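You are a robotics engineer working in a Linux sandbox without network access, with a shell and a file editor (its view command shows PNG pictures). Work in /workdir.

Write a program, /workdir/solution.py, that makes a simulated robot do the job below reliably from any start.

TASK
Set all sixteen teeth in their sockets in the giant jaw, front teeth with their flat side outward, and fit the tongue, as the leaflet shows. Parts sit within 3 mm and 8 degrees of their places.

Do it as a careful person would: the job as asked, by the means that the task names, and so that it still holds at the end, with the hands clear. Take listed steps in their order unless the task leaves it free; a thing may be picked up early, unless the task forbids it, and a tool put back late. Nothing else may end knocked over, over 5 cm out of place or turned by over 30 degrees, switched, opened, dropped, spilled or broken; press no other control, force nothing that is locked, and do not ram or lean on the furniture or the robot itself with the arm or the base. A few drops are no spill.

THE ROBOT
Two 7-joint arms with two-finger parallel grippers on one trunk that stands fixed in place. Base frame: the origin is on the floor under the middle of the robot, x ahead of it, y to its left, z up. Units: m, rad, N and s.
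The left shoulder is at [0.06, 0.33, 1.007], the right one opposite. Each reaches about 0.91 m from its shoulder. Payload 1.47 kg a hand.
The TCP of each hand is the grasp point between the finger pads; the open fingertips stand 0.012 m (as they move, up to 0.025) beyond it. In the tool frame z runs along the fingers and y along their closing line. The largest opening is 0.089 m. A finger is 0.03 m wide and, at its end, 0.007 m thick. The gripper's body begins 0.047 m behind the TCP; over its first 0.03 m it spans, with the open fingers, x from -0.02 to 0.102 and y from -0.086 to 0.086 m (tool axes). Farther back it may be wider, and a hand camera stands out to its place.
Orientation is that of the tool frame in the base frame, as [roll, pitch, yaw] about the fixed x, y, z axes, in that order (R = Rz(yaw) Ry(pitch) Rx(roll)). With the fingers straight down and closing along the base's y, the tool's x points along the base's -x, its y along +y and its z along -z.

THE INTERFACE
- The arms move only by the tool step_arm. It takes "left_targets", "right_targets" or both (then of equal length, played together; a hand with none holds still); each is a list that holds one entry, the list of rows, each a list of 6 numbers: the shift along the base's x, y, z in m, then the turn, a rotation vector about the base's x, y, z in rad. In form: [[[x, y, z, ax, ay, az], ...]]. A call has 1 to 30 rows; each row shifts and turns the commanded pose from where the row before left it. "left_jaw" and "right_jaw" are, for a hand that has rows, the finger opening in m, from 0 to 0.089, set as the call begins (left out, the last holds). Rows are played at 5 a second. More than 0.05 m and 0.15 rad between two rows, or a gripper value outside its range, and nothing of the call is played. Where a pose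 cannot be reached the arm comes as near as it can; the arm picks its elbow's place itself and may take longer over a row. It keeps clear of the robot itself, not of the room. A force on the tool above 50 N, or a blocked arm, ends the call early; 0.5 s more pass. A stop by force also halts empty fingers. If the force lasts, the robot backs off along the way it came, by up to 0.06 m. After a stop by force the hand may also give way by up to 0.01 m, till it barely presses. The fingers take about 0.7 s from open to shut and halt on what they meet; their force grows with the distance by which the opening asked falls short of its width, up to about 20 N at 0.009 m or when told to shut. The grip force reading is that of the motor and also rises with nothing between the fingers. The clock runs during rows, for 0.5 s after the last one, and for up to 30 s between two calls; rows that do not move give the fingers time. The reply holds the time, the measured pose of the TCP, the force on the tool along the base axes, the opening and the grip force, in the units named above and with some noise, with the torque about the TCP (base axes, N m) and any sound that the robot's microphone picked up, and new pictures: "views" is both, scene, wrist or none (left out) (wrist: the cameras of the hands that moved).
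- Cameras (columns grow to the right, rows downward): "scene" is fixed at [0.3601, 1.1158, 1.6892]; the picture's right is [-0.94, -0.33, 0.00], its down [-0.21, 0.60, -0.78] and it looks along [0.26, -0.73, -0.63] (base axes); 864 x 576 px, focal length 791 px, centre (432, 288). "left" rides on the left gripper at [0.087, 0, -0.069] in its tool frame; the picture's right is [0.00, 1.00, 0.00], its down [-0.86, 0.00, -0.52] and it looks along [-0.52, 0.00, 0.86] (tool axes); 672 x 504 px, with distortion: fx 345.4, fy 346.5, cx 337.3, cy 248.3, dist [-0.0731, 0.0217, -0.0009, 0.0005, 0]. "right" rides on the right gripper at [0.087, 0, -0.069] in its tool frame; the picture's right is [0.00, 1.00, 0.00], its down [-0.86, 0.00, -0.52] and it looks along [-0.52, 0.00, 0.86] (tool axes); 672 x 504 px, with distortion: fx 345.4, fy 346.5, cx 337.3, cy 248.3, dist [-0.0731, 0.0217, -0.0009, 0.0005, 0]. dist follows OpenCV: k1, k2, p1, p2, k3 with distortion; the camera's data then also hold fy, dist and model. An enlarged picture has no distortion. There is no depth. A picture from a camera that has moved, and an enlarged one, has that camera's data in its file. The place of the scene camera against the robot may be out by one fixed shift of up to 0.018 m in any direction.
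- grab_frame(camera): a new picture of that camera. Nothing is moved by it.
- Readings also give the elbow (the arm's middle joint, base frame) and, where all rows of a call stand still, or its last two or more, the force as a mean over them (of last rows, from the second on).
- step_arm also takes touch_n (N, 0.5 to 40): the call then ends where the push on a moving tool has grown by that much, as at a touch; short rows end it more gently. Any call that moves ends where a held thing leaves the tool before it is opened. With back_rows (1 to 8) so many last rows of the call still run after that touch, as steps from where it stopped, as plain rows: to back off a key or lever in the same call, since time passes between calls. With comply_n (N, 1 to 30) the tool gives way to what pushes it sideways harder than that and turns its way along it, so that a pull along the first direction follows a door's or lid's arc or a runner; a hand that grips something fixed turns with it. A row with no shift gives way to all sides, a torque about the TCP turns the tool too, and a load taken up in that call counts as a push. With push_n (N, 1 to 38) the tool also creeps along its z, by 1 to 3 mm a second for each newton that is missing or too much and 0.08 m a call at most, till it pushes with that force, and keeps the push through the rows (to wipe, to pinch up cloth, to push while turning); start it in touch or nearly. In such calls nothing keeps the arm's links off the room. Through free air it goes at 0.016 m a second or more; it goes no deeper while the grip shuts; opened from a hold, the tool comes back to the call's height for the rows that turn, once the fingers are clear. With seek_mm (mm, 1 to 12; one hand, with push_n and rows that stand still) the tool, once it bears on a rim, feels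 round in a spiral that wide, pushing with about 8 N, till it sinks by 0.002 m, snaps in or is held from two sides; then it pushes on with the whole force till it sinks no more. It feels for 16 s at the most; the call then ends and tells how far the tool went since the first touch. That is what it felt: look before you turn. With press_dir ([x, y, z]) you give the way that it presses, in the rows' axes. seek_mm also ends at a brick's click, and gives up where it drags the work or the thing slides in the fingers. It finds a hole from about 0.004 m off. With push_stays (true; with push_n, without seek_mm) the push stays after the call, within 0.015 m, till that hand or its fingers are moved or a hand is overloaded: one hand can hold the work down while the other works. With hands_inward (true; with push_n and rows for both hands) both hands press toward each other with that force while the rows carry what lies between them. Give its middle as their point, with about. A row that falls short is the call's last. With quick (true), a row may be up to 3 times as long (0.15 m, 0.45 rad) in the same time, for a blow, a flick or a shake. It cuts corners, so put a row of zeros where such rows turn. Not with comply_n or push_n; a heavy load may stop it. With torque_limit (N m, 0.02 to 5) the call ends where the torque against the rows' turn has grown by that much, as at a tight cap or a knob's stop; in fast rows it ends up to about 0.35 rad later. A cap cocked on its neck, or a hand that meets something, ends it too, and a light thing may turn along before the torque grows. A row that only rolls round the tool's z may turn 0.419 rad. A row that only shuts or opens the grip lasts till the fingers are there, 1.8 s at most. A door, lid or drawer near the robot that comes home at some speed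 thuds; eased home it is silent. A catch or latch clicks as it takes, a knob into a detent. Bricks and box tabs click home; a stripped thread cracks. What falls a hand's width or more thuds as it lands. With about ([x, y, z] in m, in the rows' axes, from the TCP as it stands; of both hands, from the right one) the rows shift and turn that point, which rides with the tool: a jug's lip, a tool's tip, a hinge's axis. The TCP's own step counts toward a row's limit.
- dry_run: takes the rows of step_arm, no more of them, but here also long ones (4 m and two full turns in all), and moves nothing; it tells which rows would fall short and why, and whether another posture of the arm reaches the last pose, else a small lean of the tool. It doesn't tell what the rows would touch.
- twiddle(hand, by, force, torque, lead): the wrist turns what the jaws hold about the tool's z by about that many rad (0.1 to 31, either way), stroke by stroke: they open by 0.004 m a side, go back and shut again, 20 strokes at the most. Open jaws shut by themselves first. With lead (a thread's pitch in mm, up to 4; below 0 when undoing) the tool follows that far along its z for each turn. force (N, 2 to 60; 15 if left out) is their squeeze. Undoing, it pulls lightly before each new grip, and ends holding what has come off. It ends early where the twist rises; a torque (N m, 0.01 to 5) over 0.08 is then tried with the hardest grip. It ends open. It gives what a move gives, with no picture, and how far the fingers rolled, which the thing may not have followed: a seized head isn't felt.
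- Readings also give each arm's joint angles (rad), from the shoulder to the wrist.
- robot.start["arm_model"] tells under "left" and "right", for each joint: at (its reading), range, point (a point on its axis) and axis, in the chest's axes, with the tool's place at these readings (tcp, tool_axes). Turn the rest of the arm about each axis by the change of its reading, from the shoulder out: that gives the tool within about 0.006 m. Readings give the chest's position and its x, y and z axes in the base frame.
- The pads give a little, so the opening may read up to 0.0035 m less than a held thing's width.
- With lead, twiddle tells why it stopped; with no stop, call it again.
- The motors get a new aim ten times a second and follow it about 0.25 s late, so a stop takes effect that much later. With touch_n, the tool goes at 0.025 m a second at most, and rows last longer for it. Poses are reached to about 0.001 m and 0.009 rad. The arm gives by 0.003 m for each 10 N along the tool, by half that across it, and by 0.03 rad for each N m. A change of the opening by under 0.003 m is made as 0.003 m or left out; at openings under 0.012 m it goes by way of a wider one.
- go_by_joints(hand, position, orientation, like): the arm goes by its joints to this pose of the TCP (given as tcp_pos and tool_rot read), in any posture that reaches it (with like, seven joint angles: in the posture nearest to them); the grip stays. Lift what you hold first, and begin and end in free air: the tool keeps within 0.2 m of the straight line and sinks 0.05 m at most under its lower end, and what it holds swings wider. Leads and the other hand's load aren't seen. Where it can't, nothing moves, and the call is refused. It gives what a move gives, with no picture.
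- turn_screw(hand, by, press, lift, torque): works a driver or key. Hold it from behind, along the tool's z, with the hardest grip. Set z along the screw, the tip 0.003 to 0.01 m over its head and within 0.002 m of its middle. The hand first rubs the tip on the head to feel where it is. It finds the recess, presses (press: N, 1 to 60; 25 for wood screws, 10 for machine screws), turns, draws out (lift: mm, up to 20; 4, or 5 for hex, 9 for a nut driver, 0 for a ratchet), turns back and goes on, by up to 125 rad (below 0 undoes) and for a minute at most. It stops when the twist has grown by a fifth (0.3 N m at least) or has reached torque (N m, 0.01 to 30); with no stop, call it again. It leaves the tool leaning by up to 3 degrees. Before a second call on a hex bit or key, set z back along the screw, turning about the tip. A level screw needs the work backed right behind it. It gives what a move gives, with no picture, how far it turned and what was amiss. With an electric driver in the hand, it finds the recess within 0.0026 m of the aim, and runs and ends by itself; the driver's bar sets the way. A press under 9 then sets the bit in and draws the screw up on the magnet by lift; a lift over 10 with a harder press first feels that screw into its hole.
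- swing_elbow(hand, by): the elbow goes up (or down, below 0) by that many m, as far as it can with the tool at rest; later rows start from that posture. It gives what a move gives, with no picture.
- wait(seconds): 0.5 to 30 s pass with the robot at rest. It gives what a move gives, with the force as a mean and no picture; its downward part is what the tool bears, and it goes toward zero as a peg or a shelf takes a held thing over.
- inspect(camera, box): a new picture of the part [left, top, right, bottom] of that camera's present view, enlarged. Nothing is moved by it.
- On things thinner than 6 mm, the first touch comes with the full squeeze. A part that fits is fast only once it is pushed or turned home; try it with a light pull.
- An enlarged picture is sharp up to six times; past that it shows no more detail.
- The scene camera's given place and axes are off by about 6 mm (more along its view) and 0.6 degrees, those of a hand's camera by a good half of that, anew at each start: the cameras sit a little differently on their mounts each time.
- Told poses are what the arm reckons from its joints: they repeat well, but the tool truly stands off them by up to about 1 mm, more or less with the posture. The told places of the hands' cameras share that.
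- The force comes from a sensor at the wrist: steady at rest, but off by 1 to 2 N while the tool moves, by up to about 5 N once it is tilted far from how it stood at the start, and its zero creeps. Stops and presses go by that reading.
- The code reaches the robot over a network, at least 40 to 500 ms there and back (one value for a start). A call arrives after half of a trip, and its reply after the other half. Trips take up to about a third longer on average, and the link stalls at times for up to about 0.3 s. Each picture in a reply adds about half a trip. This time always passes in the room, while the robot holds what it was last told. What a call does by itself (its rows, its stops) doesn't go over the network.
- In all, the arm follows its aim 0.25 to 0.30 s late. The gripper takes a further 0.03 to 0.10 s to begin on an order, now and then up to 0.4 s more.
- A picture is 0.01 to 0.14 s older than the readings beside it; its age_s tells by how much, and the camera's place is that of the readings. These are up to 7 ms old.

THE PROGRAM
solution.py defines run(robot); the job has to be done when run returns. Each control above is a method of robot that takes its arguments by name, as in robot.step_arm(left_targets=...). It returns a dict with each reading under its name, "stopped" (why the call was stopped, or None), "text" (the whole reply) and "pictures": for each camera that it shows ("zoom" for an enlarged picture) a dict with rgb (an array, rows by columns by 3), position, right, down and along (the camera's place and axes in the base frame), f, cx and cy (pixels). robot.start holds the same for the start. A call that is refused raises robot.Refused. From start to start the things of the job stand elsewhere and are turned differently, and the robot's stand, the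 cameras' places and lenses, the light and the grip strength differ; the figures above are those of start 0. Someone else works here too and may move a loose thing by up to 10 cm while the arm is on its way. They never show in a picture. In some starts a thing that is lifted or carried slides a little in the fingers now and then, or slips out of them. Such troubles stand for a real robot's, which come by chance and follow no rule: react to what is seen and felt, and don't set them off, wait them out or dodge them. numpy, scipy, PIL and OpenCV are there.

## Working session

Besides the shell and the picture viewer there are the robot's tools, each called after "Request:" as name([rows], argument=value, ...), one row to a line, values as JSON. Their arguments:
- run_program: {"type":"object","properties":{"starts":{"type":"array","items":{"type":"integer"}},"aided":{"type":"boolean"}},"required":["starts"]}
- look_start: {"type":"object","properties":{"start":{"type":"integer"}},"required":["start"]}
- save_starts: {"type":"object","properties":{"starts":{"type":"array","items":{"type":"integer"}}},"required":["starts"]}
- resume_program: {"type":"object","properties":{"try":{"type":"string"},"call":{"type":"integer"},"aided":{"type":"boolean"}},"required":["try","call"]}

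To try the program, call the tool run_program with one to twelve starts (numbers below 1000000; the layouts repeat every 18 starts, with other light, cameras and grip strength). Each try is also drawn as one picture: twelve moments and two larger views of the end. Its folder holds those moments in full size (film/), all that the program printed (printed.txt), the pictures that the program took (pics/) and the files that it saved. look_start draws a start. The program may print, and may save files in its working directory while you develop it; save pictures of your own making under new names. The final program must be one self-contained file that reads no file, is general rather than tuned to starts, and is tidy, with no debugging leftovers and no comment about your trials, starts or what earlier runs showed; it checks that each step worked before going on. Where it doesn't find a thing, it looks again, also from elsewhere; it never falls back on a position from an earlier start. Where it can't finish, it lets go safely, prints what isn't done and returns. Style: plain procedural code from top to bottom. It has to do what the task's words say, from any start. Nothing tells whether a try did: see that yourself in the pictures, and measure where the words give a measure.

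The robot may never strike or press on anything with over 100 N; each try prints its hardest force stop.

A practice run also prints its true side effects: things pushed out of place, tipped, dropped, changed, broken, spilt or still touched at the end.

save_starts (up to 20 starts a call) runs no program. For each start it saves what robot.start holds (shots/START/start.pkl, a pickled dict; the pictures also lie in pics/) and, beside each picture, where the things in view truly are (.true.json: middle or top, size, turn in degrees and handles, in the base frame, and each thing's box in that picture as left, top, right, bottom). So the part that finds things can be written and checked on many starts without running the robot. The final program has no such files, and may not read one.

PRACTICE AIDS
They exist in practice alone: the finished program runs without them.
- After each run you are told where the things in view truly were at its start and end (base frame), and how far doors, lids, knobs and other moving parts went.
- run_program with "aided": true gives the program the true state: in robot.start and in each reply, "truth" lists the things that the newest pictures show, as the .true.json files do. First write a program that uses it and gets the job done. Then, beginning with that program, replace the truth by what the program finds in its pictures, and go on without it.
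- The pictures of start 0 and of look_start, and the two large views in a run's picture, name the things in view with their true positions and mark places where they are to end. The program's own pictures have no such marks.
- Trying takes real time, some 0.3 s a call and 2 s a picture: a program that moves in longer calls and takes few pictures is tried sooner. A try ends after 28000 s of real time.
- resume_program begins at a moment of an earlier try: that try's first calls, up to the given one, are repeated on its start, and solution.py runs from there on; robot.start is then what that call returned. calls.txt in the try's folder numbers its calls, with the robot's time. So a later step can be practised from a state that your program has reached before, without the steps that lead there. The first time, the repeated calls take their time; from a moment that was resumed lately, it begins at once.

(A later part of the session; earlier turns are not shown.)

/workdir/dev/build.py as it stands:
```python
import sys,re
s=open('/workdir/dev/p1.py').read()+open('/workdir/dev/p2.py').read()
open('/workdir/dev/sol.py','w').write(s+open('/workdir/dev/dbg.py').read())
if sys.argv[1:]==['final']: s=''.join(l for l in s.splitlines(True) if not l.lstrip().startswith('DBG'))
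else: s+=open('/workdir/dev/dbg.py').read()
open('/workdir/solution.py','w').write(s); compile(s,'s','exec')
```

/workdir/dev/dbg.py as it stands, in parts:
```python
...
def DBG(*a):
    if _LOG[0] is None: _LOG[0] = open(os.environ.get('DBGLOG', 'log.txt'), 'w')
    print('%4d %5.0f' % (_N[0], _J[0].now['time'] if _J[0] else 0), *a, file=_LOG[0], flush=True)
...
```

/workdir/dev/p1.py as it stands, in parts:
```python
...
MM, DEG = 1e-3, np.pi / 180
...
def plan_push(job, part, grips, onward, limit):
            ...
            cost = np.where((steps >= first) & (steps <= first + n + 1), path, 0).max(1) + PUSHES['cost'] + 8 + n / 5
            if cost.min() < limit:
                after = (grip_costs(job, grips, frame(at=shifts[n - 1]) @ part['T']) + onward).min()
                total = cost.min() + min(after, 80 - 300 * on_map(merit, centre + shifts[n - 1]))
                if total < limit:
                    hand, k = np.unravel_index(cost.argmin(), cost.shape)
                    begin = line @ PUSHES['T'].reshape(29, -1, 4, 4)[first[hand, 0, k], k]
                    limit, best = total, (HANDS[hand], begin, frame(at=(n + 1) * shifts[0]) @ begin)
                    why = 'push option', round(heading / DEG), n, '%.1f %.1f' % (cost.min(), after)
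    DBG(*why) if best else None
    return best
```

```bash
cd /workdir; cat dev/p2.py
```

```text
# ---------------------------------------------------------------- moving and looking

NARROW = 0.015    # opening at which the fingers hide little
LINKS = (0.2977, 0.3512)    # upper arm and forearm
HOVER = 0.04      # how far above its goal the hand stops to look


def ask(job, control, **arguments):
    job.now = {**job.now, **getattr(job.robot, control)(**arguments)}
    return job.now


def tool_of(job, hand):
    return frame(Rotation.from_euler('xyz', job.now[hand + '_tool_rot']).as_rotvec(), job.now[hand + '_tcp_pos'])


def opening(job, hand):
    return job.now[hand + '_gripper_width']


def coordinates(hand, T, twist=0):
    """A tool pose as position, lean and swing; of the swing's values, the nearest to this twist of the wrist."""
    heading = bearing(hand, T[:3, 3] - 0.2 * T[:3, 2]) + twist
    swing = heading + wrapped(swing_of(T) - heading)
    return np.r_[T[:3, 3], turn_of(T @ FINGERS_DOWN @ frame([0, 0, -swing]))[:2], swing]


def rows_through(job, hand, poses, step):
    twist = job.now[hand + '_joint angles'][6] * (1 if hand == 'left' else -1)
    corners = [coordinates(hand, tool_of(job, hand), twist)] + [coordinates(hand, T) for T in poses]
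    rows = []
    for a, b in zip(corners, corners[1:]):
        count = max(norm((b - a)[:3]) / step, (norm((b - a)[3:5]) + abs(b - a)[5]) / 0.13)
        way = np.linspace(a, b, int(count) + 2)
        turns = frame(way[:, 3:] * [1, 1, 0]) @ frame(way[:, 3:] * [0, 0, 1])
        rows += np.c_[np.diff(way[:, :3], axis=0), turn_of(turns[1:] @ inv(turns[:-1]))].tolist()
        rows += [[0.0] * 6] * int(count > 0.5 and b is not corners[-1])
    return rows


def move(job, ways, jaw=None, step=0.04, rest=1, **options):
    """Moves each hand through its list of poses. True if all have arrived."""
    rows = {hand: rows_through(job, hand, poses, step) for hand, poses in ways.items()}
    count = max(map(len, rows.values())) + rest
    options.update({hand + '_jaw': float(jaw) for hand in ways if jaw is not None})
    for first in range(0, count, 30):
        targets = {hand + '_targets': [(rows[hand] + [[0.0] * 6] * count)[:count][first:first + 30]] for hand in ways}
        if ask(job, 'step_arm', **targets, **options)['stopped']:
            DBG('stopped', job.now['stopped'])
            return False
    DBG_move(job, ways)
    return all(close(tool_of(job, hand), poses[-1], 3, 2.5) for hand, poses in ways.items())


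def set_fingers(job, hand, width):
    ask(job, 'step_arm', **{hand + '_targets': [[[0.0] * 6] * 4], hand + '_jaw': float(width)})


def eye_pose(job, hand, eye, pitch):
    """The tool pose that puts the camera here, pulled in toward the shoulder as far as the arm's reach needs."""
    T = frame([0, 0, bearing(hand, eye)]) @ FINGERS_DOWN @ frame([0, pitch * DEG, 0])
    T[:3, 3] = eye - T[:3, :3] @ job.cameras[hand]['T'][:3, 3]
    while stretch(hand, T) > 0.63:
        T[:2, 3] += 0.01 * (SHOULDER[hand] - T[:3, 3])[:2]
    return T


def posture(hand, T):
    """Joint angles that come near this tool pose with the elbow on top."""
    arm, side = wrist_of(hand, T) - SHOULDER[hand], -1 if hand == 'left' else 1
    reach, heading, slope = min(norm(arm), 0.648), np.arctan2(arm[1], arm[0]), np.arccos(arm[2] / norm(arm))
    upper, fore = (np.arccos((a * a + reach ** 2 - b * b) / (2 * a * reach)) for a, b in (LINKS, LINKS[::-1]))
    upper, fore = slope - upper - 0.177, slope + fore + 0.223
    tool = np.arctan2(T[:2, 2] @ [np.cos(heading), np.sin(heading)], T[2, 2]) % (2 * np.pi)
    return [side * heading, upper, 0, fore - upper, 0, tool - fore, -side * wrapped(swing_of(T) - heading)]


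def fly(job, hand, goal, height=CRUISE + 0.01):
    """Goes up, and then by the joints to this height above the goal; that keeps the arm from winding itself up."""
    if tool_of(job, hand)[2, 3] < height - 0.005:
        move(job, {hand: [above(tool_of(job, hand), height)]}, rest=0)
    T = above(goal, height)
    try:
        ask(job, 'go_by_joints', hand=hand, position=T[:3, 3].tolist(), like=[float(q) for q in posture(hand, T)],
            orientation=Rotation.from_matrix(T[:3, :3]).as_euler('xyz').tolist())
        DBG_fly(job, hand, T, posture(hand, T))
    except job.robot.Refused as why:
        DBG('REFUSED', why)
        move(job, {hand: [T]})


def park(job, hand):
    eye = np.array([0.45, SHOULDER[hand][1] * 1.6, 1.13])
    goal = eye_pose(job, hand, eye, 31)
    if not close(tool_of(job, hand), goal, 30, 30):
        fly(job, hand, goal)


def travel(job, hand, goal, jaw):
    """Parks the other hand, then brings this empty one to the goal from above."""
    park(job, HANDS[1 - HANDS.index(hand)])
    fly(job, hand, goal)
    return move(job, {hand: [goal]}, jaw)


def bring(job, hand, goal):
    """Carries a part to the goal, low and straight if the arm can."""
    if move(job, {hand: [above(tool_of(job, hand)), above(goal), goal]}) or not holds(job, hand):
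        return holds(job, hand)
    fly(job, hand, goal, CRUISE + 0.03)
    return move(job, {hand: [goal]}) and holds(job, hand)


def photo(job, hand, point=None, size=0.07):
    """A view from the hand's camera; with a point, an enlarged one that shows about this size round it."""
    camera = job.cameras[hand]
    if point is None:
        picture = ask(job, 'grab_frame', camera=hand)['pictures'][hand]
    else:
        lens, full = dict(camera, T=tool_of(job, hand) @ camera['T']), np.array(camera['hidden'].shape[::-1])
        half = full * np.clip(size * lens['f'] / norm(point - lens['T'][:3, 3]) / full[1], 1 / 6, 1) / 2
        centre = np.clip(project(lens, point), half, full - half)
        area = np.r_[centre - half, centre + half].round().astype(int).tolist()
        picture = ask(job, 'inspect', camera=hand, box=area)['pictures']['zoom']
    return make_view(picture, hand, tool_of(job, hand), opening(job, hand), job.mounts[hand], job.gains[hand])


def sweep(job):
    """Views of the whole table, from other places each time."""
    views, shift = [], (0, 0.06, -0.06, 0.03, -0.03)[job.sweeps % 5]
    job.sweeps += 1
    ys = np.linspace(-0.5, 0.1, 5) + shift
    for x, pitch, y in [(0.6, 43, y) for y in ys] + [(0.82, 31, y) for y in ys[::-1]]:
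        eyes = {'right': np.array([x - abs(shift) / 2, y, 1.07]), 'left': np.array([x - abs(shift) / 2, y + 0.55, 1.07])}
        goals = {hand: [eye_pose(job, hand, eye, pitch)] for hand, eye in eyes.items()}
        for hand in [] if views else HANDS[::-1]:
            fly(job, hand, goals[hand][0])
        move(job, goals, NARROW)
        views += [photo(job, hand) for hand in HANDS]
    return views


def look_around(job, point, size, turn=0):
    """Enlarged views of a point from three sides."""
    hand = min(HANDS, key=lambda h: norm(point - SHOULDER[h]))
    heading, views = bearing(hand, point), []
    eyes = carry(frame([0, 0, heading + turn], [*point[:2], 1.015]), [(-.05, .14, 0), (-.14, 0, 0), (-.05, -.14, 0)])
    eyes[:, 0] = np.minimum(eyes[:, 0], 0.83)
    for eye in min(eyes, eyes[::-1], key=lambda e: norm(e[0] - tool_of(job, hand)[:3, 3])):
        goal = eye_pose(job, hand, eye, 38)
        move(job, {hand: [goal]}) if views else travel(job, hand, goal, NARROW)
        views.append(photo(job, hand, point, size))
    return views


def circle_jaw(job, hand, jaw):
    """Enlarged views of the jaw, with the camera turned a different way for each."""
    views, target = [], jaw[:3, 3] + [0, 0, 0.044]
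    side, camera = 80 if hand == 'left' else -80, job.cameras[hand]['T']
    for distance, turn, least in ((0.24, side, 0), (0.2, 0, 31), (0.24, -side, 0), (0.3, 0, 60)):
        for lean in range(least, 70, 3):
            T = frame([0, 0, bearing(hand, target)]) @ frame([0, -lean * DEG, 0]) @ frame([0, 0, turn * DEG]) @ FINGERS_DOWN
            T[:3, 3] = target - T[:3, :3] @ (camera[:3, 3] + distance * camera[:3, 2])
            if stretch(hand, T) < 0.63:
                travel(job, hand, T, NARROW)
                views.append(photo(job, hand, target, 0.22))
                break
    return views


# ---------------------------------------------------------------- knowing where things are

def seated(job):
    return [p for p in job.parts if p['socket'] is not None]


def filled(job):
    return {p['socket'] for p in seated(job)}


def missing(job, name):
    return [i for i, s in enumerate(SOCKETS) if s['kind'] == name and i not in filled(job)]


def forget(job, part):
    job.parts = [p for p in job.parts if p is not part]


def set_jaw(job, jaw):
    job.jaw = jaw
    for part in seated(job):
        part['T'] = jaw @ SOCKETS[part['socket']]['T']


def note_if_seated(job, part):
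    """Books the part into the empty socket in which it stands, if it does."""
    kind = KINDS[part['kind']]
    middle = frame(at=kind['middle'])
    for i in missing(job, part['kind']):
        seat = job.jaw @ SOCKETS[i]['T']
        if any(close(part['T'] @ middle, seat @ frame([0, 0, end * np.pi]) @ middle, 2.5, 12) for end in range(kind['ends'])):
            part.update(socket=i, T=seat)


def others(job, part):
    return [p for p in job.parts if p is not part]


def look_closely(job, part):
    """Finds out anew what and where a loose part is. Returns the views, or None if it is not there."""
    names, size = (['tongue'], 0.13) if part['kind'] == 'tongue' else (TEETH, 0.085)
    views = []
    for turn in (0, 0.7):
        views += without(look_around(job, middle_of(part), size, turn), seated(job))
        found = identify(views, middle_of(part), names, job.surface, [part])
        DBG_part('look', found, part)
        if found and found['score'] > 0.7:
            break
    if not found or found['score'] < 0.5 or any(overlap(found, p) for p in others(job, part)):
        forget(job, part)
        return None
    part.update(found)
    note_if_seated(job, part)
    return views


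def first_look(job, views):
    """Sets the colours and the mounts of the cameras by the table and the jaw. Returns the jaw's pose or None."""
    job.gains = {hand: white_balance([v for v in views if v['hand'] == hand]) for hand in HANDS}
    for v in views:
        v['gain'] = job.gains[v['hand']]
    jaw = find_jaw(views, set())
    if jaw is None:
        return None
    jaw, mounts, worst = calibrate(circle_jaw(job, 'left', jaw) + circle_jaw(job, 'right', jaw), jaw, set())
    DBG('calibrated %.2f' % worst)
    if worst < 0.25:
        return None
    job.mounts = mounts
    for v in views:
        mounted(v, mounts[v['hand']])
    return jaw


def survey(job):
    """Looks over the whole table and finds everything anew. False if the jaw is not to be found."""
    for _ in range(4):
        views = sweep(job)
        jaw = first_look(job, views) if job.jaw is None else find_jaw(views, filled(job))
        if jaw is not None:
            break
    else:
        return False
    set_jaw(job, jaw)
    job.trays = find_trays(views)
    job.clutter, job.table = find_clutter(views, jaw, job.trays)
    job.surface = surface_map(fixed_solids(jaw, job.trays), job.clutter)
    job.parts = seated(job) + find_parts(without(views, seated(job)), job.surface, job.table, seated(job))
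    job.stale = False
    DBG_survey(job)
    for part in [p for p in job.parts if p['socket'] is None and (p['score'] < 0.66 or tilt_of(p['T']) > 20 * DEG)]:
        look_closely(job, part)
    return True


def sits_home(job, views, part):
    """Whether the views show a seated part at the bottom of its socket."""
    kind, seat = KINDS[part['kind']], part['T']
    views = without(views, others(job, part))
    T, found = fit(views, seat, part_shapes(part['kind'], False), (3, 2, 1.5), (1.5, 1.5, 4, .5, .5, 4))
    shift = carry(inv(seat) @ T, [kind['middle']])[0] - kind['middle']
    DBG('sits', part['socket'], shift * 1e3, turn_of(inv(seat) @ T) / DEG, '%.2f' % agreement(found), len(found))
    return agreement(found) > 0.4 and norm(shift) < 2.2 * MM


def check_jaw(job):
    """Looks at the jaw from all sides and strikes off what does not sit as it should."""
    views = sum((circle_jaw(job, hand, job.jaw) for hand in HANDS), [])
    jaw, found = fit(without(views, job.parts), job.jaw, jaw_shapes(filled(job)), (4, 2, 1.5), ON_TABLE)
    DBG('check jaw %.2f' % agreement(found, MM))
    if agreement(found, MM) < 0.35:
        job.stale = True
        return
    set_jaw(job, jaw)
    for part in [p for p in seated(job) if not sits_home(job, views, p)]:
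        part['socket'] = None
        look_closely(job, part)


# ---------------------------------------------------------------- picking and placing

def backed_off(tool, distance):
    """The tool pose drawn back as nearly straight up as the pads allow."""
    way = Z - tool[:3, 1] * tool[2, 1]
    return frame(at=way / norm(way) * distance) @ tool


def fail(job, hand, tool):
    job.failures.append((hand, tool))
    DBG('FAIL at', tool[:3, 3])


def hover_over(part, tool, width):
    """The tool pose drawn back till the fingers are well above the part."""
    overlap = body_of(part)[:, 2].max() - carry(tool, finger_points(width))[:, 2].min()
    return backed_off(tool, max(HOVER, 1.2 * overlap + 0.006))


def still_there(job, hand, part):
    """An enlarged view of the part, or None if it is no longer where it was."""
    views = without([photo(job, hand, middle_of(part), 0.13 if part['kind'] == 'tongue' else 0.07)], seated(job))
    seen = refine(views, part['kind'], part['T'], (2, 2, 2, 1.5, 1.5, 1.5))
    DBG_part('pre', seen, part)
    return views if seen['shows'] > 0.4 and norm(middle_of(seen) - middle_of(part)) < 0.004 else None


def pick(job, part, views, hand, grip, width):
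    """Takes hold of the part and lifts it. False if that did not work."""
    goal = part['T'] @ grip
    latest = travel(job, hand, hover_over(part, goal, width), width + 2 * SLACK) and still_there(job, hand, part)
    if not latest:
        fail(job, hand, goal)
        return False
    part['T'] = refine(views + latest * 2, part['kind'], part['T'], (1, 1, 2, 2, 2, 1), (2, 1.5))['T']
    goal = part['T'] @ grip
    move(job, {hand: [hover_over(part, goal, width), goal]}, step=0.004, rest=0, touch_n=3)
    if close(tool_of(job, hand), goal, 3, 3):
        set_fingers(job, hand, 0)
        DBG('gripped %.1f of %.1f' % (opening(job, hand) / MM, width / MM), job.now[hand + '_wrist_force'])
        if -0.0035 < opening(job, hand) - width < 0.003:
            part.update(grip=inv(part['T']) @ tool_of(job, hand), width=opening(job, hand))
            if move(job, {hand: [raised(tool_of(job, hand), 0.03)]}, step=0.01, rest=0) or not holds(job, hand):
                return True
        set_fingers(job, hand, width + 2 * SLACK)
    fail(job, hand, goal)
    move(job, {hand: [backed_off(tool_of(job, hand), HOVER)]}, step=0.02, rest=0)
    return False


def push(job, part, hand, begin, end):
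    """Sets the shut fingers down beside the part and shoves it along."""
    DBG('PUSH', hand, begin[:3, 3] * 1e3, (end - begin)[:3, 3] * 1e3, 'lean %.0f' % (180 - tilt_of(begin) / DEG))
    if not (travel(job, hand, raised(begin, 0.06), 0) and move(job, {hand: [begin]}, step=0.004, rest=0, touch_n=3)
            and move(job, {hand: [end]}, step=0.003, rest=0, touch_n=3)):
        fail(job, hand, begin)
    back = frame(at=(begin - end)[:3, 3] * 0.003 / apart(begin, end)[0]) @ tool_of(job, hand)
    move(job, {hand: [back, raised(back, HOVER)]}, step=0.01)
    job.stale = True


def holds(job, hand):
    return opening(job, hand) > 0.004


def see_grip(job, hand, part):
    """Measures how the part sits in the fingers now."""
    kind, tool = KINDS[part['kind']], tool_of(job, hand)
    inside = inv(part['grip'])
    view = photo(job, hand, carry(tool @ inside, [kind['middle'] * 0.8])[0], 0.12 if part['kind'] == 'tongue' else 0.07)
    view['hidden'][:int(view['centre'][1] + 0.67 * view['f'])] = 0
    shapes = [(carry(inside, body), likeness, count) for body, _, count in part_shapes(part['kind'], True)]
    T, found = fit([view], tool, shapes, (2, 1.5, 1), (.7, .5, 1, .4, .7, .4), carry(inside, [kind['middle']])[0])
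    DBG_grip(job, hand, part, (agreement(found), T))
    part['grip'] = inv(T @ inside) @ tool
    part['T'] = tool @ inv(part['grip'])


def see_seat(job, hand, part, stop):
    """Measures anew where the jaw or the tray of this stop is. False if it has been moved away."""
    if stop['on'] == 'table':
        return True
    shapes = jaw_shapes(filled(job)) if stop['on'] == 'jaw' else tray_shapes(stop['on']) + [
        (rim_of(hole), darkness, 14) for hole in HOLES if hole['on'] == stop['on'] and is_free(job, seat_of(job, hole), part)]
    T, found = fit(without([photo(job, hand)], job.parts), anchor(job, stop), shapes, (4, 3, 2, 1.5), (.01, .01, 2, 4, 4, .01))
    DBG('seat', stop['on'], (T @ stop['T'] - seat_of(job, stop))[:3, 3] * 1e3, '%.2f' % agreement(found, MM), len(found))
    if agreement(found, MM) < 0.35:
        job.stale = True
        return False
    if stop['on'] == 'jaw':
        set_jaw(job, T)
    else:
        job.trays[stop['on']] = T
    return True


def goal_of(job, part, stop):
    return raised(seat_of(job, stop), stop['lift']) @ part['grip']


def replan(job, hand, part, barred):
    """The best stop for the part as it is held now, or None."""
    clear_round(job, part)
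    held = dict(T=part['grip'], width=part['width'], cost=np.inf)
    grips = {key: np.concatenate([[held[key]], values]) for key, values in grips_for(part).items()}
    start = np.full((2, len(grips['T'])), np.inf)
    start[HANDS.index(hand), 0] = 0
    return plan(job, part, grips, start, barred, 40)[0].get('stop')


def lower(job, hand, part, stop):
    """Lowers the held part into its stop, and feels to each side if it lands on the rim. True once it is in."""
    goal = goal_of(job, part, stop)
    along = np.cross(goal[:3, 1], Z)
    sides = np.array([along, np.cross(along, Z)]) / norm(along) * (0.002 if part['kind'] == 'tongue' else 0.004)
    for offset in ((0, 0), (1, 0), (-1, 0), (2, 0), (-2, 0), (0, .7), (0, -.7)):
        aim = frame(at=offset @ sides) @ goal
        move(job, {hand: [raised(aim, 0.034)]}, step=0.015, rest=0)
        move(job, {hand: [aim]}, step=0.004, rest=0, touch_n=3)
        short = (tool_of(job, hand) - aim)[2, 3]
        DBG('lowered, short %.1f' % (short / MM), job.now[hand + '_wrist_force'])
        if not holds(job, hand):
            return False
        if short < max(0.006, stop.get('depth', 0.022) - stop['lift'] - 0.01):
            return True
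        move(job, {hand: [raised(aim, max(0.034, short + 0.005))]}, step=0.01, rest=0)
    return False


def place(job, hand, part, stop):
    """Takes the held part to its stop, or else to the next best, and lets go. Returns where it was left, or None."""
    barred = []
    while stop and abs(opening(job, hand) - part['width']) < 0.003:
        if (bring(job, hand, raised(goal_of(job, part, stop), 0.06)) and abs(opening(job, hand) - part['width']) < 0.003
                and see_seat(job, hand, part, stop)):
            see_grip(job, hand, part)
            if lower(job, hand, part, stop):
                let_go(job, hand)
                return stop
        if holds(job, hand):
            fail(job, hand, goal_of(job, part, stop))
            barred.append(stop['on'])
            stop = replan(job, hand, part, barred)
    if holds(job, hand):
        set_down(job, hand)
    return None


def let_go(job, hand):
    set_fingers(job, hand, min(opening(job, hand) + 2 * SLACK + MM, 0.089))
    move(job, {hand: [backed_off(tool_of(job, hand), HOVER)]}, step=0.015)


def set_down(job, hand):
    """Leaves what the hand holds on an open spot of the table, whichever way up."""
    DBG('SET DOWN')
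    points, merit = open_spots(job)
    spot = points.reshape(-1, 2)[(merit - np.maximum(norm(points - SHOULDER[hand][:2], axis=-1) - 0.68, 0)).argmax()]
    goal = frame([0, 0, bearing(hand, spot)], [*spot, TABLE + 0.02]) @ FINGERS_DOWN @ frame([0, 25 * DEG, 0])
    bring(job, hand, above(goal))
    move(job, {hand: [goal]}, step=0.004, rest=0, touch_n=2)
    let_go(job, hand)


def shift_part(job, part):
    """Brings a loose part one move nearer to its socket. False if there is no such move."""
    name, expected = part['kind'], middle_of(part)
    views = look_closely(job, part)
    if views is None or norm(middle_of(part) - expected) > 0.012:
        job.stale = True
    if job.stale or part['kind'] != name or part['socket'] is not None:
        return True
    clear_round(job, part)
    grips = grips_for(part)
    best, onward = plan(job, part, grips, grip_costs(job, grips, part['T']) + grips['cost'])
    DBG_plan(job, part, best)
    shove = best['cost'] > 24 and plan_push(job, part, grips, onward, best['cost'])
    if shove:
        push(job, part, *shove)
    if shove or 'stop' not in best:
        return bool(shove)
    hand = best['hand']
    if not pick(job, part, views, hand, best['grip'], best['width']):
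        return True
    stop = place(job, hand, part, best['stop'])
    if stop is None:
        DBG('LOST')
        job.stale = True
        return True
    part.update(T=seat_of(job, stop), socket=stop.get('socket'))
    if part['socket'] is not None and not sits_home(job, [photo(job, hand, middle_of(part), 0.13 if name == 'tongue' else 0.07)], part):
        part['socket'] = None
        if look_closely(job, part) is None:
            job.stale = True
    return True


def fit_all(job, name):
    """Fills the sockets of one kind, the handiest part first."""
    searches, stuck = 0, []
    for _ in range(10 + 2 * len(missing(job, name))):
        if not missing(job, name) or job.stale and not survey(job):
            return
        loose = [p for p in job.parts if p['kind'] == name and p['socket'] is None and not any(overlap(p, s) for s in stuck)]
        if loose:
            part = min(loose, key=lambda p: (tilt_of(p['T']) > 20 * DEG, p['T'][0, 3]))
            stuck = [] if shift_part(job, part) else stuck + [part]
        elif searches == 2:
            return
        else:
            job.stale, searches, stuck = True, searches + 1, []


def run(robot):
    job = SimpleNamespace(robot=robot, now=dict(robot.start), cameras={}, jaw=None, parts=[], failures=[], sweeps=0,
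                          stale=True, mounts={hand: np.eye(4) for hand in HANDS},
                          gains={hand: np.ones(3, np.float32) for hand in HANDS})
    DBG_job(job)
    for hand in HANDS:
        view = make_view(robot.start['pictures'][hand], hand, tool_of(job, hand), 0.089, np.eye(4), job.gains[hand])
        job.cameras[hand] = dict(view, T=inv(view['tool']) @ view['T'])
    for _ in range(2):
        for name in KINDS:
            fit_all(job, name)
        if job.stale and not survey(job):
            break
        check_jaw(job)
        if len(seated(job)) == len(SOCKETS) and not job.stale:
            break
    for hand in HANDS:
        park(job, hand)
    left = [f'{len(missing(job, name))} x {name}' for name in KINDS if missing(job, name)]
    print('Not fitted: ' + ', '.join(left) if left else 'All sixteen teeth and the tongue are in place.')
```

```bash
cd /workdir; python - <<'E'
s=open('dev/p1.py').read()
s=s.replace("""                    why = 'push option', round(heading / DEG), n, '%.1f %.1f' % (cost.min(), after)
    DBG(*why) if best else None
""","""                    DBG('push option', round(heading / DEG), n, '%.1f %.1f' % (cost.min(), after))
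""")
open('dev/p1.py','w').write(s)
E
python dev/build.py; cat dev/sm.py; ls runs | tail -8
```

```text
import sys,re,glob,numpy as np
np.set_printoptions(suppress=True,linewidth=200,precision=2)
vec=lambda l:[np.array(v.replace(',',' ').split(),float) for v in re.findall(r'\[([-\d\., ]+)\]',l)]
ST={}
def st(k,v): ST.setdefault(k,[]).append(v)
for d in sorted(sum((glob.glob(f'/workdir/runs/{a}*') for a in sys.argv[1:]),[])):
    print('==',d.split('/')[-1]); n=0
    for l in open(d+'/log.txt'):
        l=l.rstrip(); w=l.split(); show=False
        if len(w)<3 or not w[0].isdigit(): continue
        t=w[2]; v=vec(l)
        if t in('look','pre'):
            if 'None' in l: show=True
            else:
                sc,sh=map(float,re.search(r'sc (\S+)/(\S+)',l).groups()); mv,ma=map(float,re.search(r'moved (\S+) (\S+)',l).groups())
                st(t+'_'+('ton' if w[3]=='ton' else 'tooth'),sc if t=='look' else sh); show=sc<0.66 or mv>3 or (t=='pre' and sh<.7)
                m=re.search(r'true (\w+) .*tilt (\S+) yaw',l)
                if m and np.linalg.norm(v[-1])<15: show|=m[1]!=w[3] or np.linalg.norm(v[-1])>3.5 or abs(float(m[2])-float(re.search(r'tilt (\S+)',l)[1]))>4
        elif t=='grip':
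            a=float(re.search(r'\] (\d\.\d\d)',l)[1]); st('grip',a); st('gripshift',np.linalg.norm(v[0])); m=re.search(r'tilt (\S+)',l)
            show=a<0.45 or np.linalg.norm(v[0])>1.5 or (m and np.linalg.norm(v[2])<15 and (np.linalg.norm(v[2])>3 or 4<float(m[1])<70))
        elif t=='seat': a=float(w[-2]); st('seat',a); st('seatshift',np.linalg.norm(v[0])); show=a<0.55 or np.linalg.norm(v[0])>2.5
        elif t=='sits': a=float(w[-2]); st('sits'+('T' if w[3]=='16' else ''),a); st('sitsshift',np.linalg.norm(v[0])); show=a<0.5 or np.linalg.norm(v[0])>1.8
        elif t=='lowered,': st('short',float(w[4])); show=float(w[4])>3
        elif t=='gripped': st('dw',float(w[3])-float(w[5])); show=abs(float(w[3])-float(w[5]))>1.2
        elif t=='plan': show=False
        elif t=='PLAN': show=' jaw ' not in l or float(w[-1])>4 or max(map(int,re.search(r'lean (\d+)>(\d+)',l).groups()))>45
        elif t=='stopped': show='changed by as much' not in l
        elif t=='SHORT': show=float(w[4])>3 or float(w[6])>2
        elif t=='SURVEY': l=re.sub(r'trays.*\)\]','',l); show=True
        elif t=='calibrated': st('cal',float(w[3])); show=float(w[3])<.45
        elif t=='check': st('check',float(w[4])); show=float(w[4])<.5
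        else: show=True
        if show:
            n+=1
            if n<=int(__import__('os').environ.get('N',22)): print(re.sub(r' +',' ',l)[:170])
print(' | '.join(f'{k} {np.min(v):.2f}/{np.median(v):.2f}/{np.max(v):.2f}' for k,v in ST.items()))
014_start21
014_start22
014_start25
014_start28
015_start18
016_start21
017_start19
018_start19
```

Request:
run_program(starts=[36,37,39,40,45,47], aided=true)

```text
start 36: the program ran to its end; ended at 1245 s after 938 calls; force stops 0; side effects: none; picture: runs/019_start36/film.png
truly, at the start (base frame, m): giant jaw middle [0.725, 0.124, 0.762], turned -93.0 degrees; incisor tooth middle [0.644, 0.413, 0.772], turned -90.0 degrees; incisor tooth middle [0.704, 0.358, 0.772], turned -90.0 degrees; incisor tooth middle [0.691, -0.164, 0.772], turned -85.0 degrees; incisor tooth middle [0.654, -0.187, 0.767], turned 103.0 degrees; canine tooth middle [0.704, 0.468, 0.774], turned -90.0 degrees; canine tooth middle [0.697, -0.219, 0.774], turned -85.0 degrees; premolar tooth middle [0.644, 0.357, 0.77], turned -90.0 degrees; premolar tooth middle [0.704, 0.303, 0.77], turned -90.0 degrees; premolar tooth middle [0.681, -0.055, 0.77], turned -85.0 degrees; premolar tooth middle [0.746, -0.104, 0.77], turned -85.0 degrees; molar tooth middle [0.644, 0.467, 0.769], turned -90.0 degrees; molar tooth middle [0.885, 0.499, 0.764], turned -21.0 degrees; molar tooth middle [0.704, 0.413, 0.769], turned -90.0 degrees; molar tooth middle [0.686, -0.11, 0.769], turned -85.0 degrees; molar tooth middle [0.751, -0.159, 0.769], turned -85.0 degrees
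truly, at the end (base frame, m): giant jaw middle [0.725, 0.124, 0.762], turned -93.0 degrees; incisor tooth middle [0.644, 0.136, 0.786], turned -107.0 degrees; incisor tooth middle [0.651, 0.102, 0.786], turned -56.0 degrees; incisor tooth middle [0.644, 0.119, 0.786], turned -78.0 degrees; incisor tooth middle [0.653, 0.153, 0.786], turned -130.0 degrees; canine tooth middle [0.665, 0.087, 0.789], turned -39.0 degrees; canine tooth middle [0.669, 0.167, 0.789], turned -144.0 degrees; premolar tooth middle [0.688, 0.178, 0.784], turned -155.0 degrees; premolar tooth middle [0.71, 0.187, 0.784], turned 18.0 degrees; premolar tooth middle [0.684, 0.073, 0.784], turned -30.0 degrees; premolar tooth middle [0.705, 0.063, 0.784], turned 157.0 degrees; molar tooth middle [0.739, 0.194, 0.783], turned -169.0 degrees; molar tooth middle [0.945, 0.499, 0.764], turned -27.0 degrees; molar tooth middle [0.733, 0.053, 0.783], turned 163.0 degrees; molar tooth middle [0.774, 0.199, 0.783], turned 5.0 degrees; molar tooth middle [0.767, 0.045, 0.783], turned 170.0 degrees
Not fitted: 1 x molar

start 37: the program ran to its end; ended at 957 s after 668 calls; force stops 0; side effects: none; picture: runs/019_start37/film.png
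truly, at the start (base frame, m): giant jaw middle [0.74, 0.23, 0.762], turned -90.0 degrees; incisor tooth middle [0.644, 0.513, 0.772], turned -90.0 degrees; incisor tooth middle [0.753, 0.587, 0.772], turned 78.0 degrees; incisor tooth middle [0.62, -0.058, 0.767], turned 139.0 degrees; incisor tooth middle [0.62, 0.093, 0.767], turned 103.0 degrees; canine tooth middle [0.704, 0.568, 0.774], turned -90.0 degrees; canine tooth middle [0.664, -0.11, 0.774], turned -90.0 degrees; premolar tooth middle [0.644, 0.457, 0.77], turned -90.0 degrees; premolar tooth middle [0.704, 0.403, 0.77], turned -90.0 degrees; premolar tooth middle [0.665, 0.055, 0.77], turned -90.0 degrees; premolar tooth middle [0.726, 0.094, 0.751], turned -101.0 degrees; molar tooth middle [0.644, 0.568, 0.769], turned -90.0 degrees; molar tooth middle [0.644, 0.403, 0.769], turned -90.0 degrees; molar tooth middle [0.704, 0.513, 0.769], turned -90.0 degrees; molar tooth middle [0.665, 0.0, 0.769], turned -90.0 degrees; molar tooth middle [0.724, -0.055, 0.769], turned -90.0 degrees
truly, at the end (base frame, m): giant jaw middle [0.74, 0.23, 0.762], turned -90.0 degrees; incisor tooth middle [0.659, 0.221, 0.786], turned -77.0 degrees; incisor tooth middle [0.668, 0.205, 0.786], turned -54.0 degrees; incisor tooth middle [0.659, 0.239, 0.786], turned -104.0 degrees; incisor tooth middle [0.667, 0.255, 0.786], turned -127.0 degrees; canine tooth middle [0.682, 0.27, 0.789], turned -142.0 degrees; canine tooth middle [0.682, 0.19, 0.789], turned -38.0 degrees; premolar tooth middle [0.701, 0.283, 0.784], turned -152.0 degrees; premolar tooth middle [0.723, 0.168, 0.784], turned 159.0 degrees; premolar tooth middle [0.702, 0.178, 0.784], turned -28.0 degrees; premolar tooth middle [0.723, 0.291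, 0.784], turned -159.0 degrees; molar tooth middle [0.751, 0.301, 0.783], turned -166.0 degrees; molar tooth middle [0.751, 0.159, 0.783], turned 165.0 degrees; molar tooth middle [0.786, 0.153, 0.783], turned 172.0 degrees; molar tooth middle [0.786, 0.308, 0.783], turned 8.0 degrees; molar tooth middle [0.821, 0.15, 0.783], turned -2.0 degrees
All sixteen teeth and the tongue are in place.

start 39: the program ran to its end; ended at 764 s after 554 calls; force stops 0; side effects: none; picture: runs/019_start39/film.png
truly, at the start (base frame, m): giant jaw middle [0.74, 0.18, 0.762], turned -90.0 degrees; incisor tooth middle [0.644, 0.463, 0.772], turned -90.0 degrees; incisor tooth middle [0.704, 0.408, 0.772], turned -90.0 degrees; incisor tooth middle [0.667, -0.195, 0.767], turned 153.0 degrees; incisor tooth middle [0.758, -0.189, 0.767], turned 16.0 degrees; canine tooth middle [0.704, 0.518, 0.774], turned -90.0 degrees; canine tooth middle [0.66, -0.157, 0.774], turned -90.0 degrees; premolar tooth middle [0.644, 0.407, 0.77], turned -90.0 degrees; premolar tooth middle [0.704, 0.352, 0.77], turned -90.0 degrees; premolar tooth middle [0.66, 0.007, 0.77], turned -90.0 degrees; premolar tooth middle [0.72, -0.048, 0.77], turned -90.0 degrees; molar tooth middle [0.644, 0.518, 0.769], turned -90.0 degrees; molar tooth middle [0.644, 0.353, 0.769], turned -90.0 degrees; molar tooth middle [0.704, 0.463, 0.769], turned -90.0 degrees; molar tooth middle [0.66, -0.047, 0.769], turned -90.0 degrees; molar tooth middle [0.72, -0.102, 0.769], turned -90.0 degrees
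truly, at the end (base frame, m): giant jaw middle [0.74, 0.18, 0.762], turned -90.0 degrees; incisor tooth middle [0.659, 0.189, 0.786], turned -104.0 degrees; incisor tooth middle [0.668, 0.205, 0.786], turned -127.0 degrees; incisor tooth middle [0.659, 0.171, 0.786], turned -74.0 degrees; incisor tooth middle [0.667, 0.155, 0.786], turned -51.0 degrees; canine tooth middle [0.682, 0.14, 0.789], turned -37.0 degrees; canine tooth middle [0.682, 0.22, 0.789], turned -141.0 degrees; premolar tooth middle [0.701, 0.233, 0.784], turned -152.0 degrees; premolar tooth middle [0.723, 0.242, 0.784], turned 20.0 degrees; premolar tooth middle [0.701, 0.127, 0.784], turned -28.0 degrees; premolar tooth middle [0.723, 0.118, 0.784], turned -21.0 degrees; molar tooth middle [0.751, 0.109, 0.783], turned 166.0 degrees; molar tooth middle [0.751, 0.251, 0.783], turned -166.0 degrees; molar tooth middle [0.786, 0.103, 0.783], turned 172.0 degrees; molar tooth middle [0.786, 0.257, 0.783], turned 8.0 degrees; molar tooth middle [0.821, 0.26, 0.783], turned 2.0 degrees
All sixteen teeth and the tongue are in place.

start 40: the program ran to its end; ended at 856 s after 573 calls; force stops 0; side effects: none; picture: runs/019_start40/film.png
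truly, at the start (base frame, m): giant jaw middle [0.74, 0.18, 0.762], turned -90.0 degrees; incisor tooth middle [0.598, 0.524, 0.746], turned 68.0 degrees; incisor tooth middle [0.708, 0.405, 0.772], turned -90.0 degrees; incisor tooth middle [0.621, -0.19, 0.767], turned -129.0 degrees; incisor tooth middle [0.759, -0.065, 0.767], turned -75.0 degrees; canine tooth middle [0.776, 0.526, 0.774], turned 71.0 degrees; canine tooth middle [0.66, -0.157, 0.774], turned -90.0 degrees; premolar tooth middle [0.648, 0.405, 0.77], turned -90.0 degrees; premolar tooth middle [0.708, 0.35, 0.77], turned -90.0 degrees; premolar tooth middle [0.62, -0.012, 0.765], turned 179.0 degrees; premolar tooth middle [0.72, -0.048, 0.77], turned -90.0 degrees; molar tooth middle [0.648, 0.515, 0.769], turned -90.0 degrees; molar tooth middle [0.648, 0.35, 0.769], turned -90.0 degrees; molar tooth middle [0.708, 0.46, 0.769], turned -90.0 degrees; molar tooth middle [0.66, -0.047, 0.769], turned -90.0 degrees; molar tooth middle [0.72, -0.102, 0.769], turned -90.0 degrees
truly, at the end (base frame, m): giant jaw middle [0.74, 0.18, 0.762], turned -90.0 degrees; incisor tooth middle [0.667, 0.154, 0.786], turned -53.0 degrees; incisor tooth middle [0.667, 0.206, 0.786], turned -126.0 degrees; incisor tooth middle [0.659, 0.189, 0.786], turned -104.0 degrees; incisor tooth middle [0.659, 0.171, 0.786], turned -76.0 degrees; canine tooth middle [0.682, 0.22, 0.789], turned -144.0 degrees; canine tooth middle [0.682, 0.139, 0.789], turned -38.0 degrees; premolar tooth middle [0.723, 0.241, 0.784], turned -160.0 degrees; premolar tooth middle [0.701, 0.128, 0.784], turned 152.0 degrees; premolar tooth middle [0.701, 0.232, 0.784], turned -153.0 degrees; premolar tooth middle [0.723, 0.118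, 0.784], turned -21.0 degrees; molar tooth middle [0.751, 0.25, 0.783], turned -166.0 degrees; molar tooth middle [0.751, 0.109, 0.783], turned 165.0 degrees; molar tooth middle [0.786, 0.103, 0.783], turned 172.0 degrees; molar tooth middle [0.786, 0.257, 0.783], turned 8.0 degrees; molar tooth middle [0.821, 0.26, 0.783], turned 2.0 degrees
All sixteen teeth and the tongue are in place.

start 45: the program ran to its end; ended at 672 s after 489 calls; force stops 0; side effects: none; picture: runs/019_start45/film.png
truly, at the start (base frame, m): giant jaw middle [0.706, 0.019, 0.762], turned -87.0 degrees; incisor tooth middle [0.783, 0.376, 0.772], turned -28.0 degrees; incisor tooth middle [0.741, 0.383, 0.772], turned 136.0 degrees; incisor tooth middle [0.69, -0.263, 0.772], turned -86.0 degrees; incisor tooth middle [0.742, -0.15, 0.772], turned -86.0 degrees; canine tooth middle [0.704, 0.367, 0.774], turned -90.0 degrees; canine tooth middle [0.693, -0.318, 0.774], turned -86.0 degrees; premolar tooth middle [0.644, 0.257, 0.77], turned -90.0 degrees; premolar tooth middle [0.704, 0.202, 0.77], turned -90.0 degrees; premolar tooth middle [0.682, -0.154, 0.77], turned -86.0 degrees; premolar tooth middle [0.746, -0.205, 0.77], turned -86.0 degrees; molar tooth middle [0.644, 0.367, 0.769], turned -90.0 degrees; molar tooth middle [0.644, 0.202, 0.769], turned -90.0 degrees; molar tooth middle [0.704, 0.312, 0.769], turned -90.0 degrees; molar tooth middle [0.686, -0.209, 0.769], turned -86.0 degrees; molar tooth middle [0.75, -0.259, 0.769], turned -86.0 degrees
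truly, at the end (base frame, m): giant jaw middle [0.706, 0.019, 0.762], turned -87.0 degrees; incisor tooth middle [0.635, -0.01, 0.786], turned -50.0 degrees; incisor tooth middle [0.625, 0.024, 0.786], turned -101.0 degrees; incisor tooth middle [0.626, 0.006, 0.786], turned -69.0 degrees; incisor tooth middle [0.632, 0.041, 0.786], turned -121.0 degrees; canine tooth middle [0.646, 0.056, 0.789], turned -139.0 degrees; canine tooth middle [0.649, -0.024, 0.789], turned -35.0 degrees; premolar tooth middle [0.664, 0.069, 0.784], turned 31.0 degrees; premolar tooth middle [0.685, 0.08, 0.784], turned 24.0 degrees; premolar tooth middle [0.669, -0.035, 0.784], turned 156.0 degrees; premolar tooth middle [0.692, -0.044, 0.784], turned 163.0 degrees; molar tooth middle [0.713, 0.09, 0.783], turned -163.0 degrees; molar tooth middle [0.747, 0.099, 0.783], turned 11.0 degrees; molar tooth middle [0.782, 0.104, 0.783], turned 6.0 degrees; molar tooth middle [0.72, -0.05, 0.783], turned 169.0 degrees; molar tooth middle [0.756, -0.056, 0.783], turned 175.0 degrees
All sixteen teeth and the tongue are in place.

start 47: the program ran to its end; ended at 732 s after 475 calls; force stops 0; side effects: none; picture: runs/019_start47/film.png
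truly, at the start (base frame, m): giant jaw middle [0.74, 0.13, 0.762], turned -90.0 degrees; incisor tooth middle [0.644, 0.413, 0.772], turned -90.0 degrees; incisor tooth middle [0.704, 0.358, 0.772], turned -90.0 degrees; incisor tooth middle [0.759, -0.091, 0.767], turned -27.0 degrees; incisor tooth middle [0.72, -0.042, 0.772], turned -90.0 degrees; canine tooth middle [0.704, 0.468, 0.774], turned -90.0 degrees; canine tooth middle [0.66, -0.207, 0.774], turned -90.0 degrees; premolar tooth middle [0.644, 0.357, 0.77], turned -90.0 degrees; premolar tooth middle [0.704, 0.303, 0.77], turned -90.0 degrees; premolar tooth middle [0.66, -0.043, 0.77], turned -90.0 degrees; premolar tooth middle [0.72, -0.098, 0.77], turned -90.0 degrees; molar tooth middle [0.644, 0.468, 0.769], turned -90.0 degrees; molar tooth middle [0.644, 0.303, 0.769], turned -90.0 degrees; molar tooth middle [0.759, 0.463, 0.769], turned 14.0 degrees; molar tooth middle [0.66, -0.097, 0.769], turned -90.0 degrees; molar tooth middle [0.72, -0.152, 0.769], turned -90.0 degrees
truly, at the end (base frame, m): giant jaw middle [0.74, 0.13, 0.762], turned -90.0 degrees; incisor tooth middle [0.659, 0.12, 0.786], turned -76.0 degrees; incisor tooth middle [0.667, 0.105, 0.786], turned -52.0 degrees; incisor tooth middle [0.667, 0.155, 0.786], turned -127.0 degrees; incisor tooth middle [0.659, 0.139, 0.786], turned -104.0 degrees; canine tooth middle [0.682, 0.09, 0.789], turned -38.0 degrees; canine tooth middle [0.682, 0.17, 0.789], turned -142.0 degrees; premolar tooth middle [0.701, 0.183, 0.784], turned -154.0 degrees; premolar tooth middle [0.723, 0.191, 0.784], turned 21.0 degrees; premolar tooth middle [0.702, 0.077, 0.784], turned -28.0 degrees; premolar tooth middle [0.723, 0.068,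 0.784], turned 159.0 degrees; molar tooth middle [0.786, 0.207, 0.783], turned -172.0 degrees; molar tooth middle [0.752, 0.2, 0.783], turned 14.0 degrees; molar tooth middle [0.821, 0.21, 0.783], turned 2.0 degrees; molar tooth middle [0.751, 0.059, 0.783], turned -14.0 degrees; molar tooth middle [0.821, 0.05, 0.783], turned 178.0 degrees
All sixteen teeth and the tongue are in place.
```

```bash
cd /workdir; N=45 python dev/sm.py 019
```

```text
== 019_start36
 60 66 SURVEY jaw [724.8 124. 740.3] -2.5 p92 i90 i88 m88 p87 c86 m82 m82 p81 m80 i77 t76 c76 i75 m75 p75 m74
 313 436 grip [0.5 1.3 0.6] [ 0.1 -0. -0. ] 0.61 | true mol d [-0.5 0.8 0.6] tilt 2 yaw 102
 395 556 PLAN molar right pinch 2 across 0 deep 8 lean 15>15 cost 7.1 5 None lift 1.0
 439 617 NOPLAN
 439 617 push option 0 3 12.7 inf
 439 617 push option 10 3 11.3 inf
 439 617 push option 60 3 11.2 inf
 439 617 push option 70 3 11.2 inf
 439 617 push option 80 3 11.2 inf
 439 617 push option 90 3 11.5 inf
 439 617 push option 100 3 10.7 inf
 439 617 push option 110 3 10.5 inf
 439 617 push option 120 3 10.8 inf
 439 617 push option 240 3 16.0 19.6
 439 617 push option 260 6 13.5 19.0
 439 617 push option 270 10 14.3 17.9
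 439 617 push option 280 6 12.4 18.8
 439 617 push option 300 10 12.0 18.0
 439 617 PUSH left [855.6 515.6 772.1] [ 27.5 -47.6 0. ] lean 45
 477 665 SURVEY jaw [725.2 124.2 740.1] -2.7 t77 m68
 492 683 NOPLAN
 492 683 push option 0 3 13.1 inf
 492 683 push option 10 3 13.1 inf
 492 683 push option 20 3 13.1 inf
 492 683 push option 30 3 13.1 inf
 492 683 push option 40 3 13.0 inf
 492 683 push option 50 3 14.4 inf
 492 683 push option 60 3 11.7 inf
 492 683 push option 70 3 11.8 inf
 492 683 push option 80 3 11.9 inf
 492 683 push option 100 3 12.2 inf
 492 683 push option 100 6 12.8 inf
 492 683 PUSH left [906. 437.5 772.1] [-6.1 34.5 0. ] lean 45
 530 730 SURVEY jaw [725.3 124.1 740. ] -2.8 t78 m77
 545 749 NOPLAN
 545 749 push option 10 3 12.2 inf
 545 749 push option 20 3 12.2 inf
 545 749 push option 40 3 13.3 inf
 545 749 push option 60 3 14.0 inf
 545 749 PUSH left [889.3 472.4 770.6] [10. 17.3 0. ] lean 60
 583 794 SURVEY jaw [725. 124. 740.] -2.6 t76 i46
 591 806 look mol [933.1 503.3 11.5] tilt 179 yaw -127 sc 0.82/0.77 moved 8.7 153 | true mol d [-0. 0.5 -0.4] tilt 179 yaw -126
 598 812 NOPLAN
 598 812 push option 320 3 19.6 inf
 598 812 PUSH left [886.7 518.8 768.2] [ 15.3 -12.9 0. ] lean 60
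== 019_start37
 60 67 SURVEY jaw [739.8 230.4 739.4] 0.1 i96 m92 i91 m91 i90 p90 c90 p89 m88 m88 m88 i86 p85 m84 c82 p82 t72
 86 113 grip [0.6 1.7 0.6] [ 0.9 0.2 -0.2] 0.73 | true inc d [ 0.3 -0.7 0.8] tilt 2 yaw 166
 277 388 NOPLAN
 277 388 push option 0 3 11.1 26.4
 277 388 push option 0 14 14.1 18.7
 277 388 PUSH left [677.8 95.5 770.2] [75. 0. 0.] lean 15
 280 405 FAIL at [0.7 0.1 0.8]
 314 435 SURVEY jaw [739.7 230.4 740. ] 0.0 m93 m92 m91 p89 m84 m84 m84 t76
 329 456 NOPLAN
 329 456 push option 0 3 12.1 26.4
 329 456 push option 180 6 12.6 23.4
 329 456 PUSH left [762.6 95.4 770.4] [-35. 0. 0.] lean 15
 367 506 SURVEY jaw [739.7 230.5 740. ] 0.0 m97 m93 m91 m91 p86 m82 t82 m77
 389 535 NOPLAN
 389 535 push option 0 3 9.1 inf
 389 535 push option 180 10 11.0 11.3
 389 535 push option 180 14 11.8 8.6
 389 535 PUSH left [724.2 104.7 770.1] [-75. 0. 0.] lean 15
 393 560 FAIL at [0.7 0.1 0.8]
 427 589 SURVEY jaw [739.7 230.4 740. ] 0.0 m95 m95 m93 p93 m92 m90 m90 t75
 442 610 PLAN premolar right pinch 2 across 4 deep 5.5 lean 41>37 cost 9.1 5 None lift 1.0
 578 822 PLAN molar left pinch 1 across -8 deep 8 lean 52>52 cost 5.5 jaw 14 lift 1.0
 587 841 seat jaw [ 0.5 0.4 -0. ] 0.49 50
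 588 841 grip [ 1.1 -0.5 1.2] [-0.1 -0.1 -0.5] 0.53 | true mol d [-37.2 -1.9 -60.8] tilt 0 yaw -82
 633 910 seat jaw [ 0.3 -2.6 0. ] 0.67 56
 639 917 sits 16 [ 0.9 0.8 -1.5] [-0.7 1. -0.5] 0.91 32
 668 956 END cpu 73
== 019_start39
 60 62 SURVEY jaw [740.5 180.1 739.6] -0.3 m89 m87 c86 p85 p85 p85 p84 m83 i83 i82 m81 m81 i80 c78 i72 m72 t63
 84 100 grip [ 0. 0.6 -0. ] [ 0.5 0. -0. ] 0.46 | true inc d [-0.6 -0.4 0.7] tilt 5 yaw 169
 98 117 PLAN incisor right pinch 2 across 0 deep 3.5 lean 0>0 cost 11.5 5 None lift 1.0
 151 194 grip [0.1 0.7 0.1] [ 0.3 0. -0. ] 0.53 | true inc d [-0.8 -0.3 0.7] tilt 5 yaw 147
 165 212 PLAN incisor right pinch 1 across -8 deep 8 lean 7>8 cost 7.8 5 None lift 1.0
 460 635 PLAN molar right pinch 0 across 0 deep 8 lean 8>7 cost 6.4 5 None lift 1.0
 504 697 look ton [789.9 497.9 35.1] tilt 0 yaw -66 sc 0.63/0.59 moved 0.8 0 | true mol d [ 31.1 -237.9 17.2] tilt 0 yaw -88
 511 703 look ton [790.3 498. 34.5] tilt 0 yaw -67 sc 0.65/0.61 moved 0.7 0 | true mol d [ 30.7 -238. 17.8] tilt 0 yaw -88
 516 712 gripped 45.9 of 47.6 [-0.8, 0.5, -0.1]
 554 764 END cpu 28
== 019_start40
 60 68 calibrated 0.34
 60 68 SURVEY jaw [740.2 179.3 740.8] 0.0 p98 m98 c98 p94 p93 m93 i92 c92 i91 p91 m90 m89 m88 i86 m85 t75 i68
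 145 192 PLAN incisor left pinch 0 across 4 deep 3.5 lean 10>2 cost 21.5 table None lift 1.0
 166 235 look inc [565.5 -69.6 8.2] tilt 84 yaw 60 sc 1.02/0.86 moved 3.2 20 | true inc d [ 0.2 -0.4 -0.8] tilt 84 yaw -12
 166 235 PLAN incisor left pinch 7 across -11 deep 5.5 lean 61>23 cost 15.8 4 None lift 1.0
 235 338 PLAN canine left pinch 0 across -4 deep 8 lean 37>37 cost 8.8 5 None lift 1.0
 450 671 lowered, short 3.8 [-0.4, 0.3, 0.1]
 486 726 PLAN molar right pinch 0 across 0 deep 8 lean 15>15 cost 6.4 5 None lift 1.0
 495 741 grip [-0.6 1.3 -0.5] [ 0.3 -0.1 -0.1] 0.50 | true pre d [ 60.9 167.6 -45.9] tilt 0 yaw -111
 507 756 look mol [658.9 -47. 43.3] tilt 0 yaw 180 sc 0.92/0.82 moved 3.1 0 | true pre d [ 64.1 165. 13.6] tilt 0 yaw -111
 573 856 END cpu 35
== 019_start45
 60 65 calibrated 0.28
 60 65 SURVEY jaw [706.1 17.9 740.3] 2.9 c88 i84 i83 i82 m82 p80 m79 p79 i78 p77 p75 m74 m74 m74 c70 t70 m69
 98 126 seat jaw [-2.5 1.4 -0. ] 0.85 251
 168 219 grip [-0. -0.7 -0.2] [-0.5 0.1 0.2] 0.43 | true can d [-1.6 0.4 -0.7] tilt 5 yaw -119
 170 222 lowered, short 6.1 [2.5, 1.8, -1.0]
 213 281 grip [-1.2 0.1 -0.9] [-0.4 -0.4 0.1] 0.63 | true pre d [-0.3 0.6 0.7] tilt 1 yaw -58
 236 315 grip [ 1.1 -0.4 1. ] [ 0. 0.3 -0.1] 0.69 | true pre d [-1.5 0. 0.6] tilt 0 yaw 66
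 259 349 grip [-1.2 0.4 -0.9] [-0. -0.3 0. ] 0.69 | true pre d [-0.1 0.2 0.3] tilt 1 yaw -66
 282 383 grip [ 1.3 -0.1 1.4] [0.2 0.2 0.1] 0.77 | true pre d [-1.5 0.6 -0. ] tilt 1 yaw 73
 305 415 grip [0.4 1.5 0.6] [ 0.3 0.1 -0.2] 0.58 | true mol d [-0.3 0.5 0.9] tilt 1 yaw 107
 350 479 grip [0.9 0.7 1. ] [ 0. 0.1 -0.1] 0.59 | true mol d [-0.5 0.8 -0.2] tilt 2 yaw 80
 372 514 seat jaw [-2.3 1.1 -0. ] 0.72 95
 396 547 grip [1. 0.8 1.2] [-0.1 0.1 -0. ] 0.58 | true mol d [-0.8 1.2 0. ] tilt 2 yaw 85
 446 618 sits 16 [ 1.2 0.6 -2.3] [-0.5 1.4 -0.3] 0.85 32
 454 626 look ton [732.7 18.8 47.1] tilt 0 yaw -177 sc 0.58/0.55 moved 1.3 1 | true mol d [-12.7 -68.9 5.2] tilt 0 yaw 79
 489 672 END cpu 25
== 019_start47
 60 75 SURVEY jaw [740.4 129.9 740. ] -0.1 p102 p101 i99 p98 c96 i96 i95 p94 m93 m93 m92 i92 m91 m89 m87 c84 t75
 374 578 grip [-0.4 1.7 -0.2] [ 0. 0. -0.3] 0.65 | true mol d [-35.5 7.4 -63.8] tilt 0 yaw -104
 475 732 END cpu 23
cal 0.28/0.52/0.66 | look_tooth 0.42/0.91/1.13 | pre_tooth 0.80/0.98/0.99 | dw -1.70/-0.30/0.50 | seat 0.49/0.80/0.92 | seatshift 0.00/0.67/2.87 | grip 0.43/0.68/0.85 | gripshift 0.10/0.76/1.91 | short -1.10/0.10/6.10 | sits 0.50/0.78/0.99 | sitsshift 0.10/0.69/2.66 | look_ton 0.58/0.74/0.88 | pre_ton 0.94/0.94/0.95 | sitsT 0.54/0.68/0.94 | check 0.70/0.75/0.78
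```

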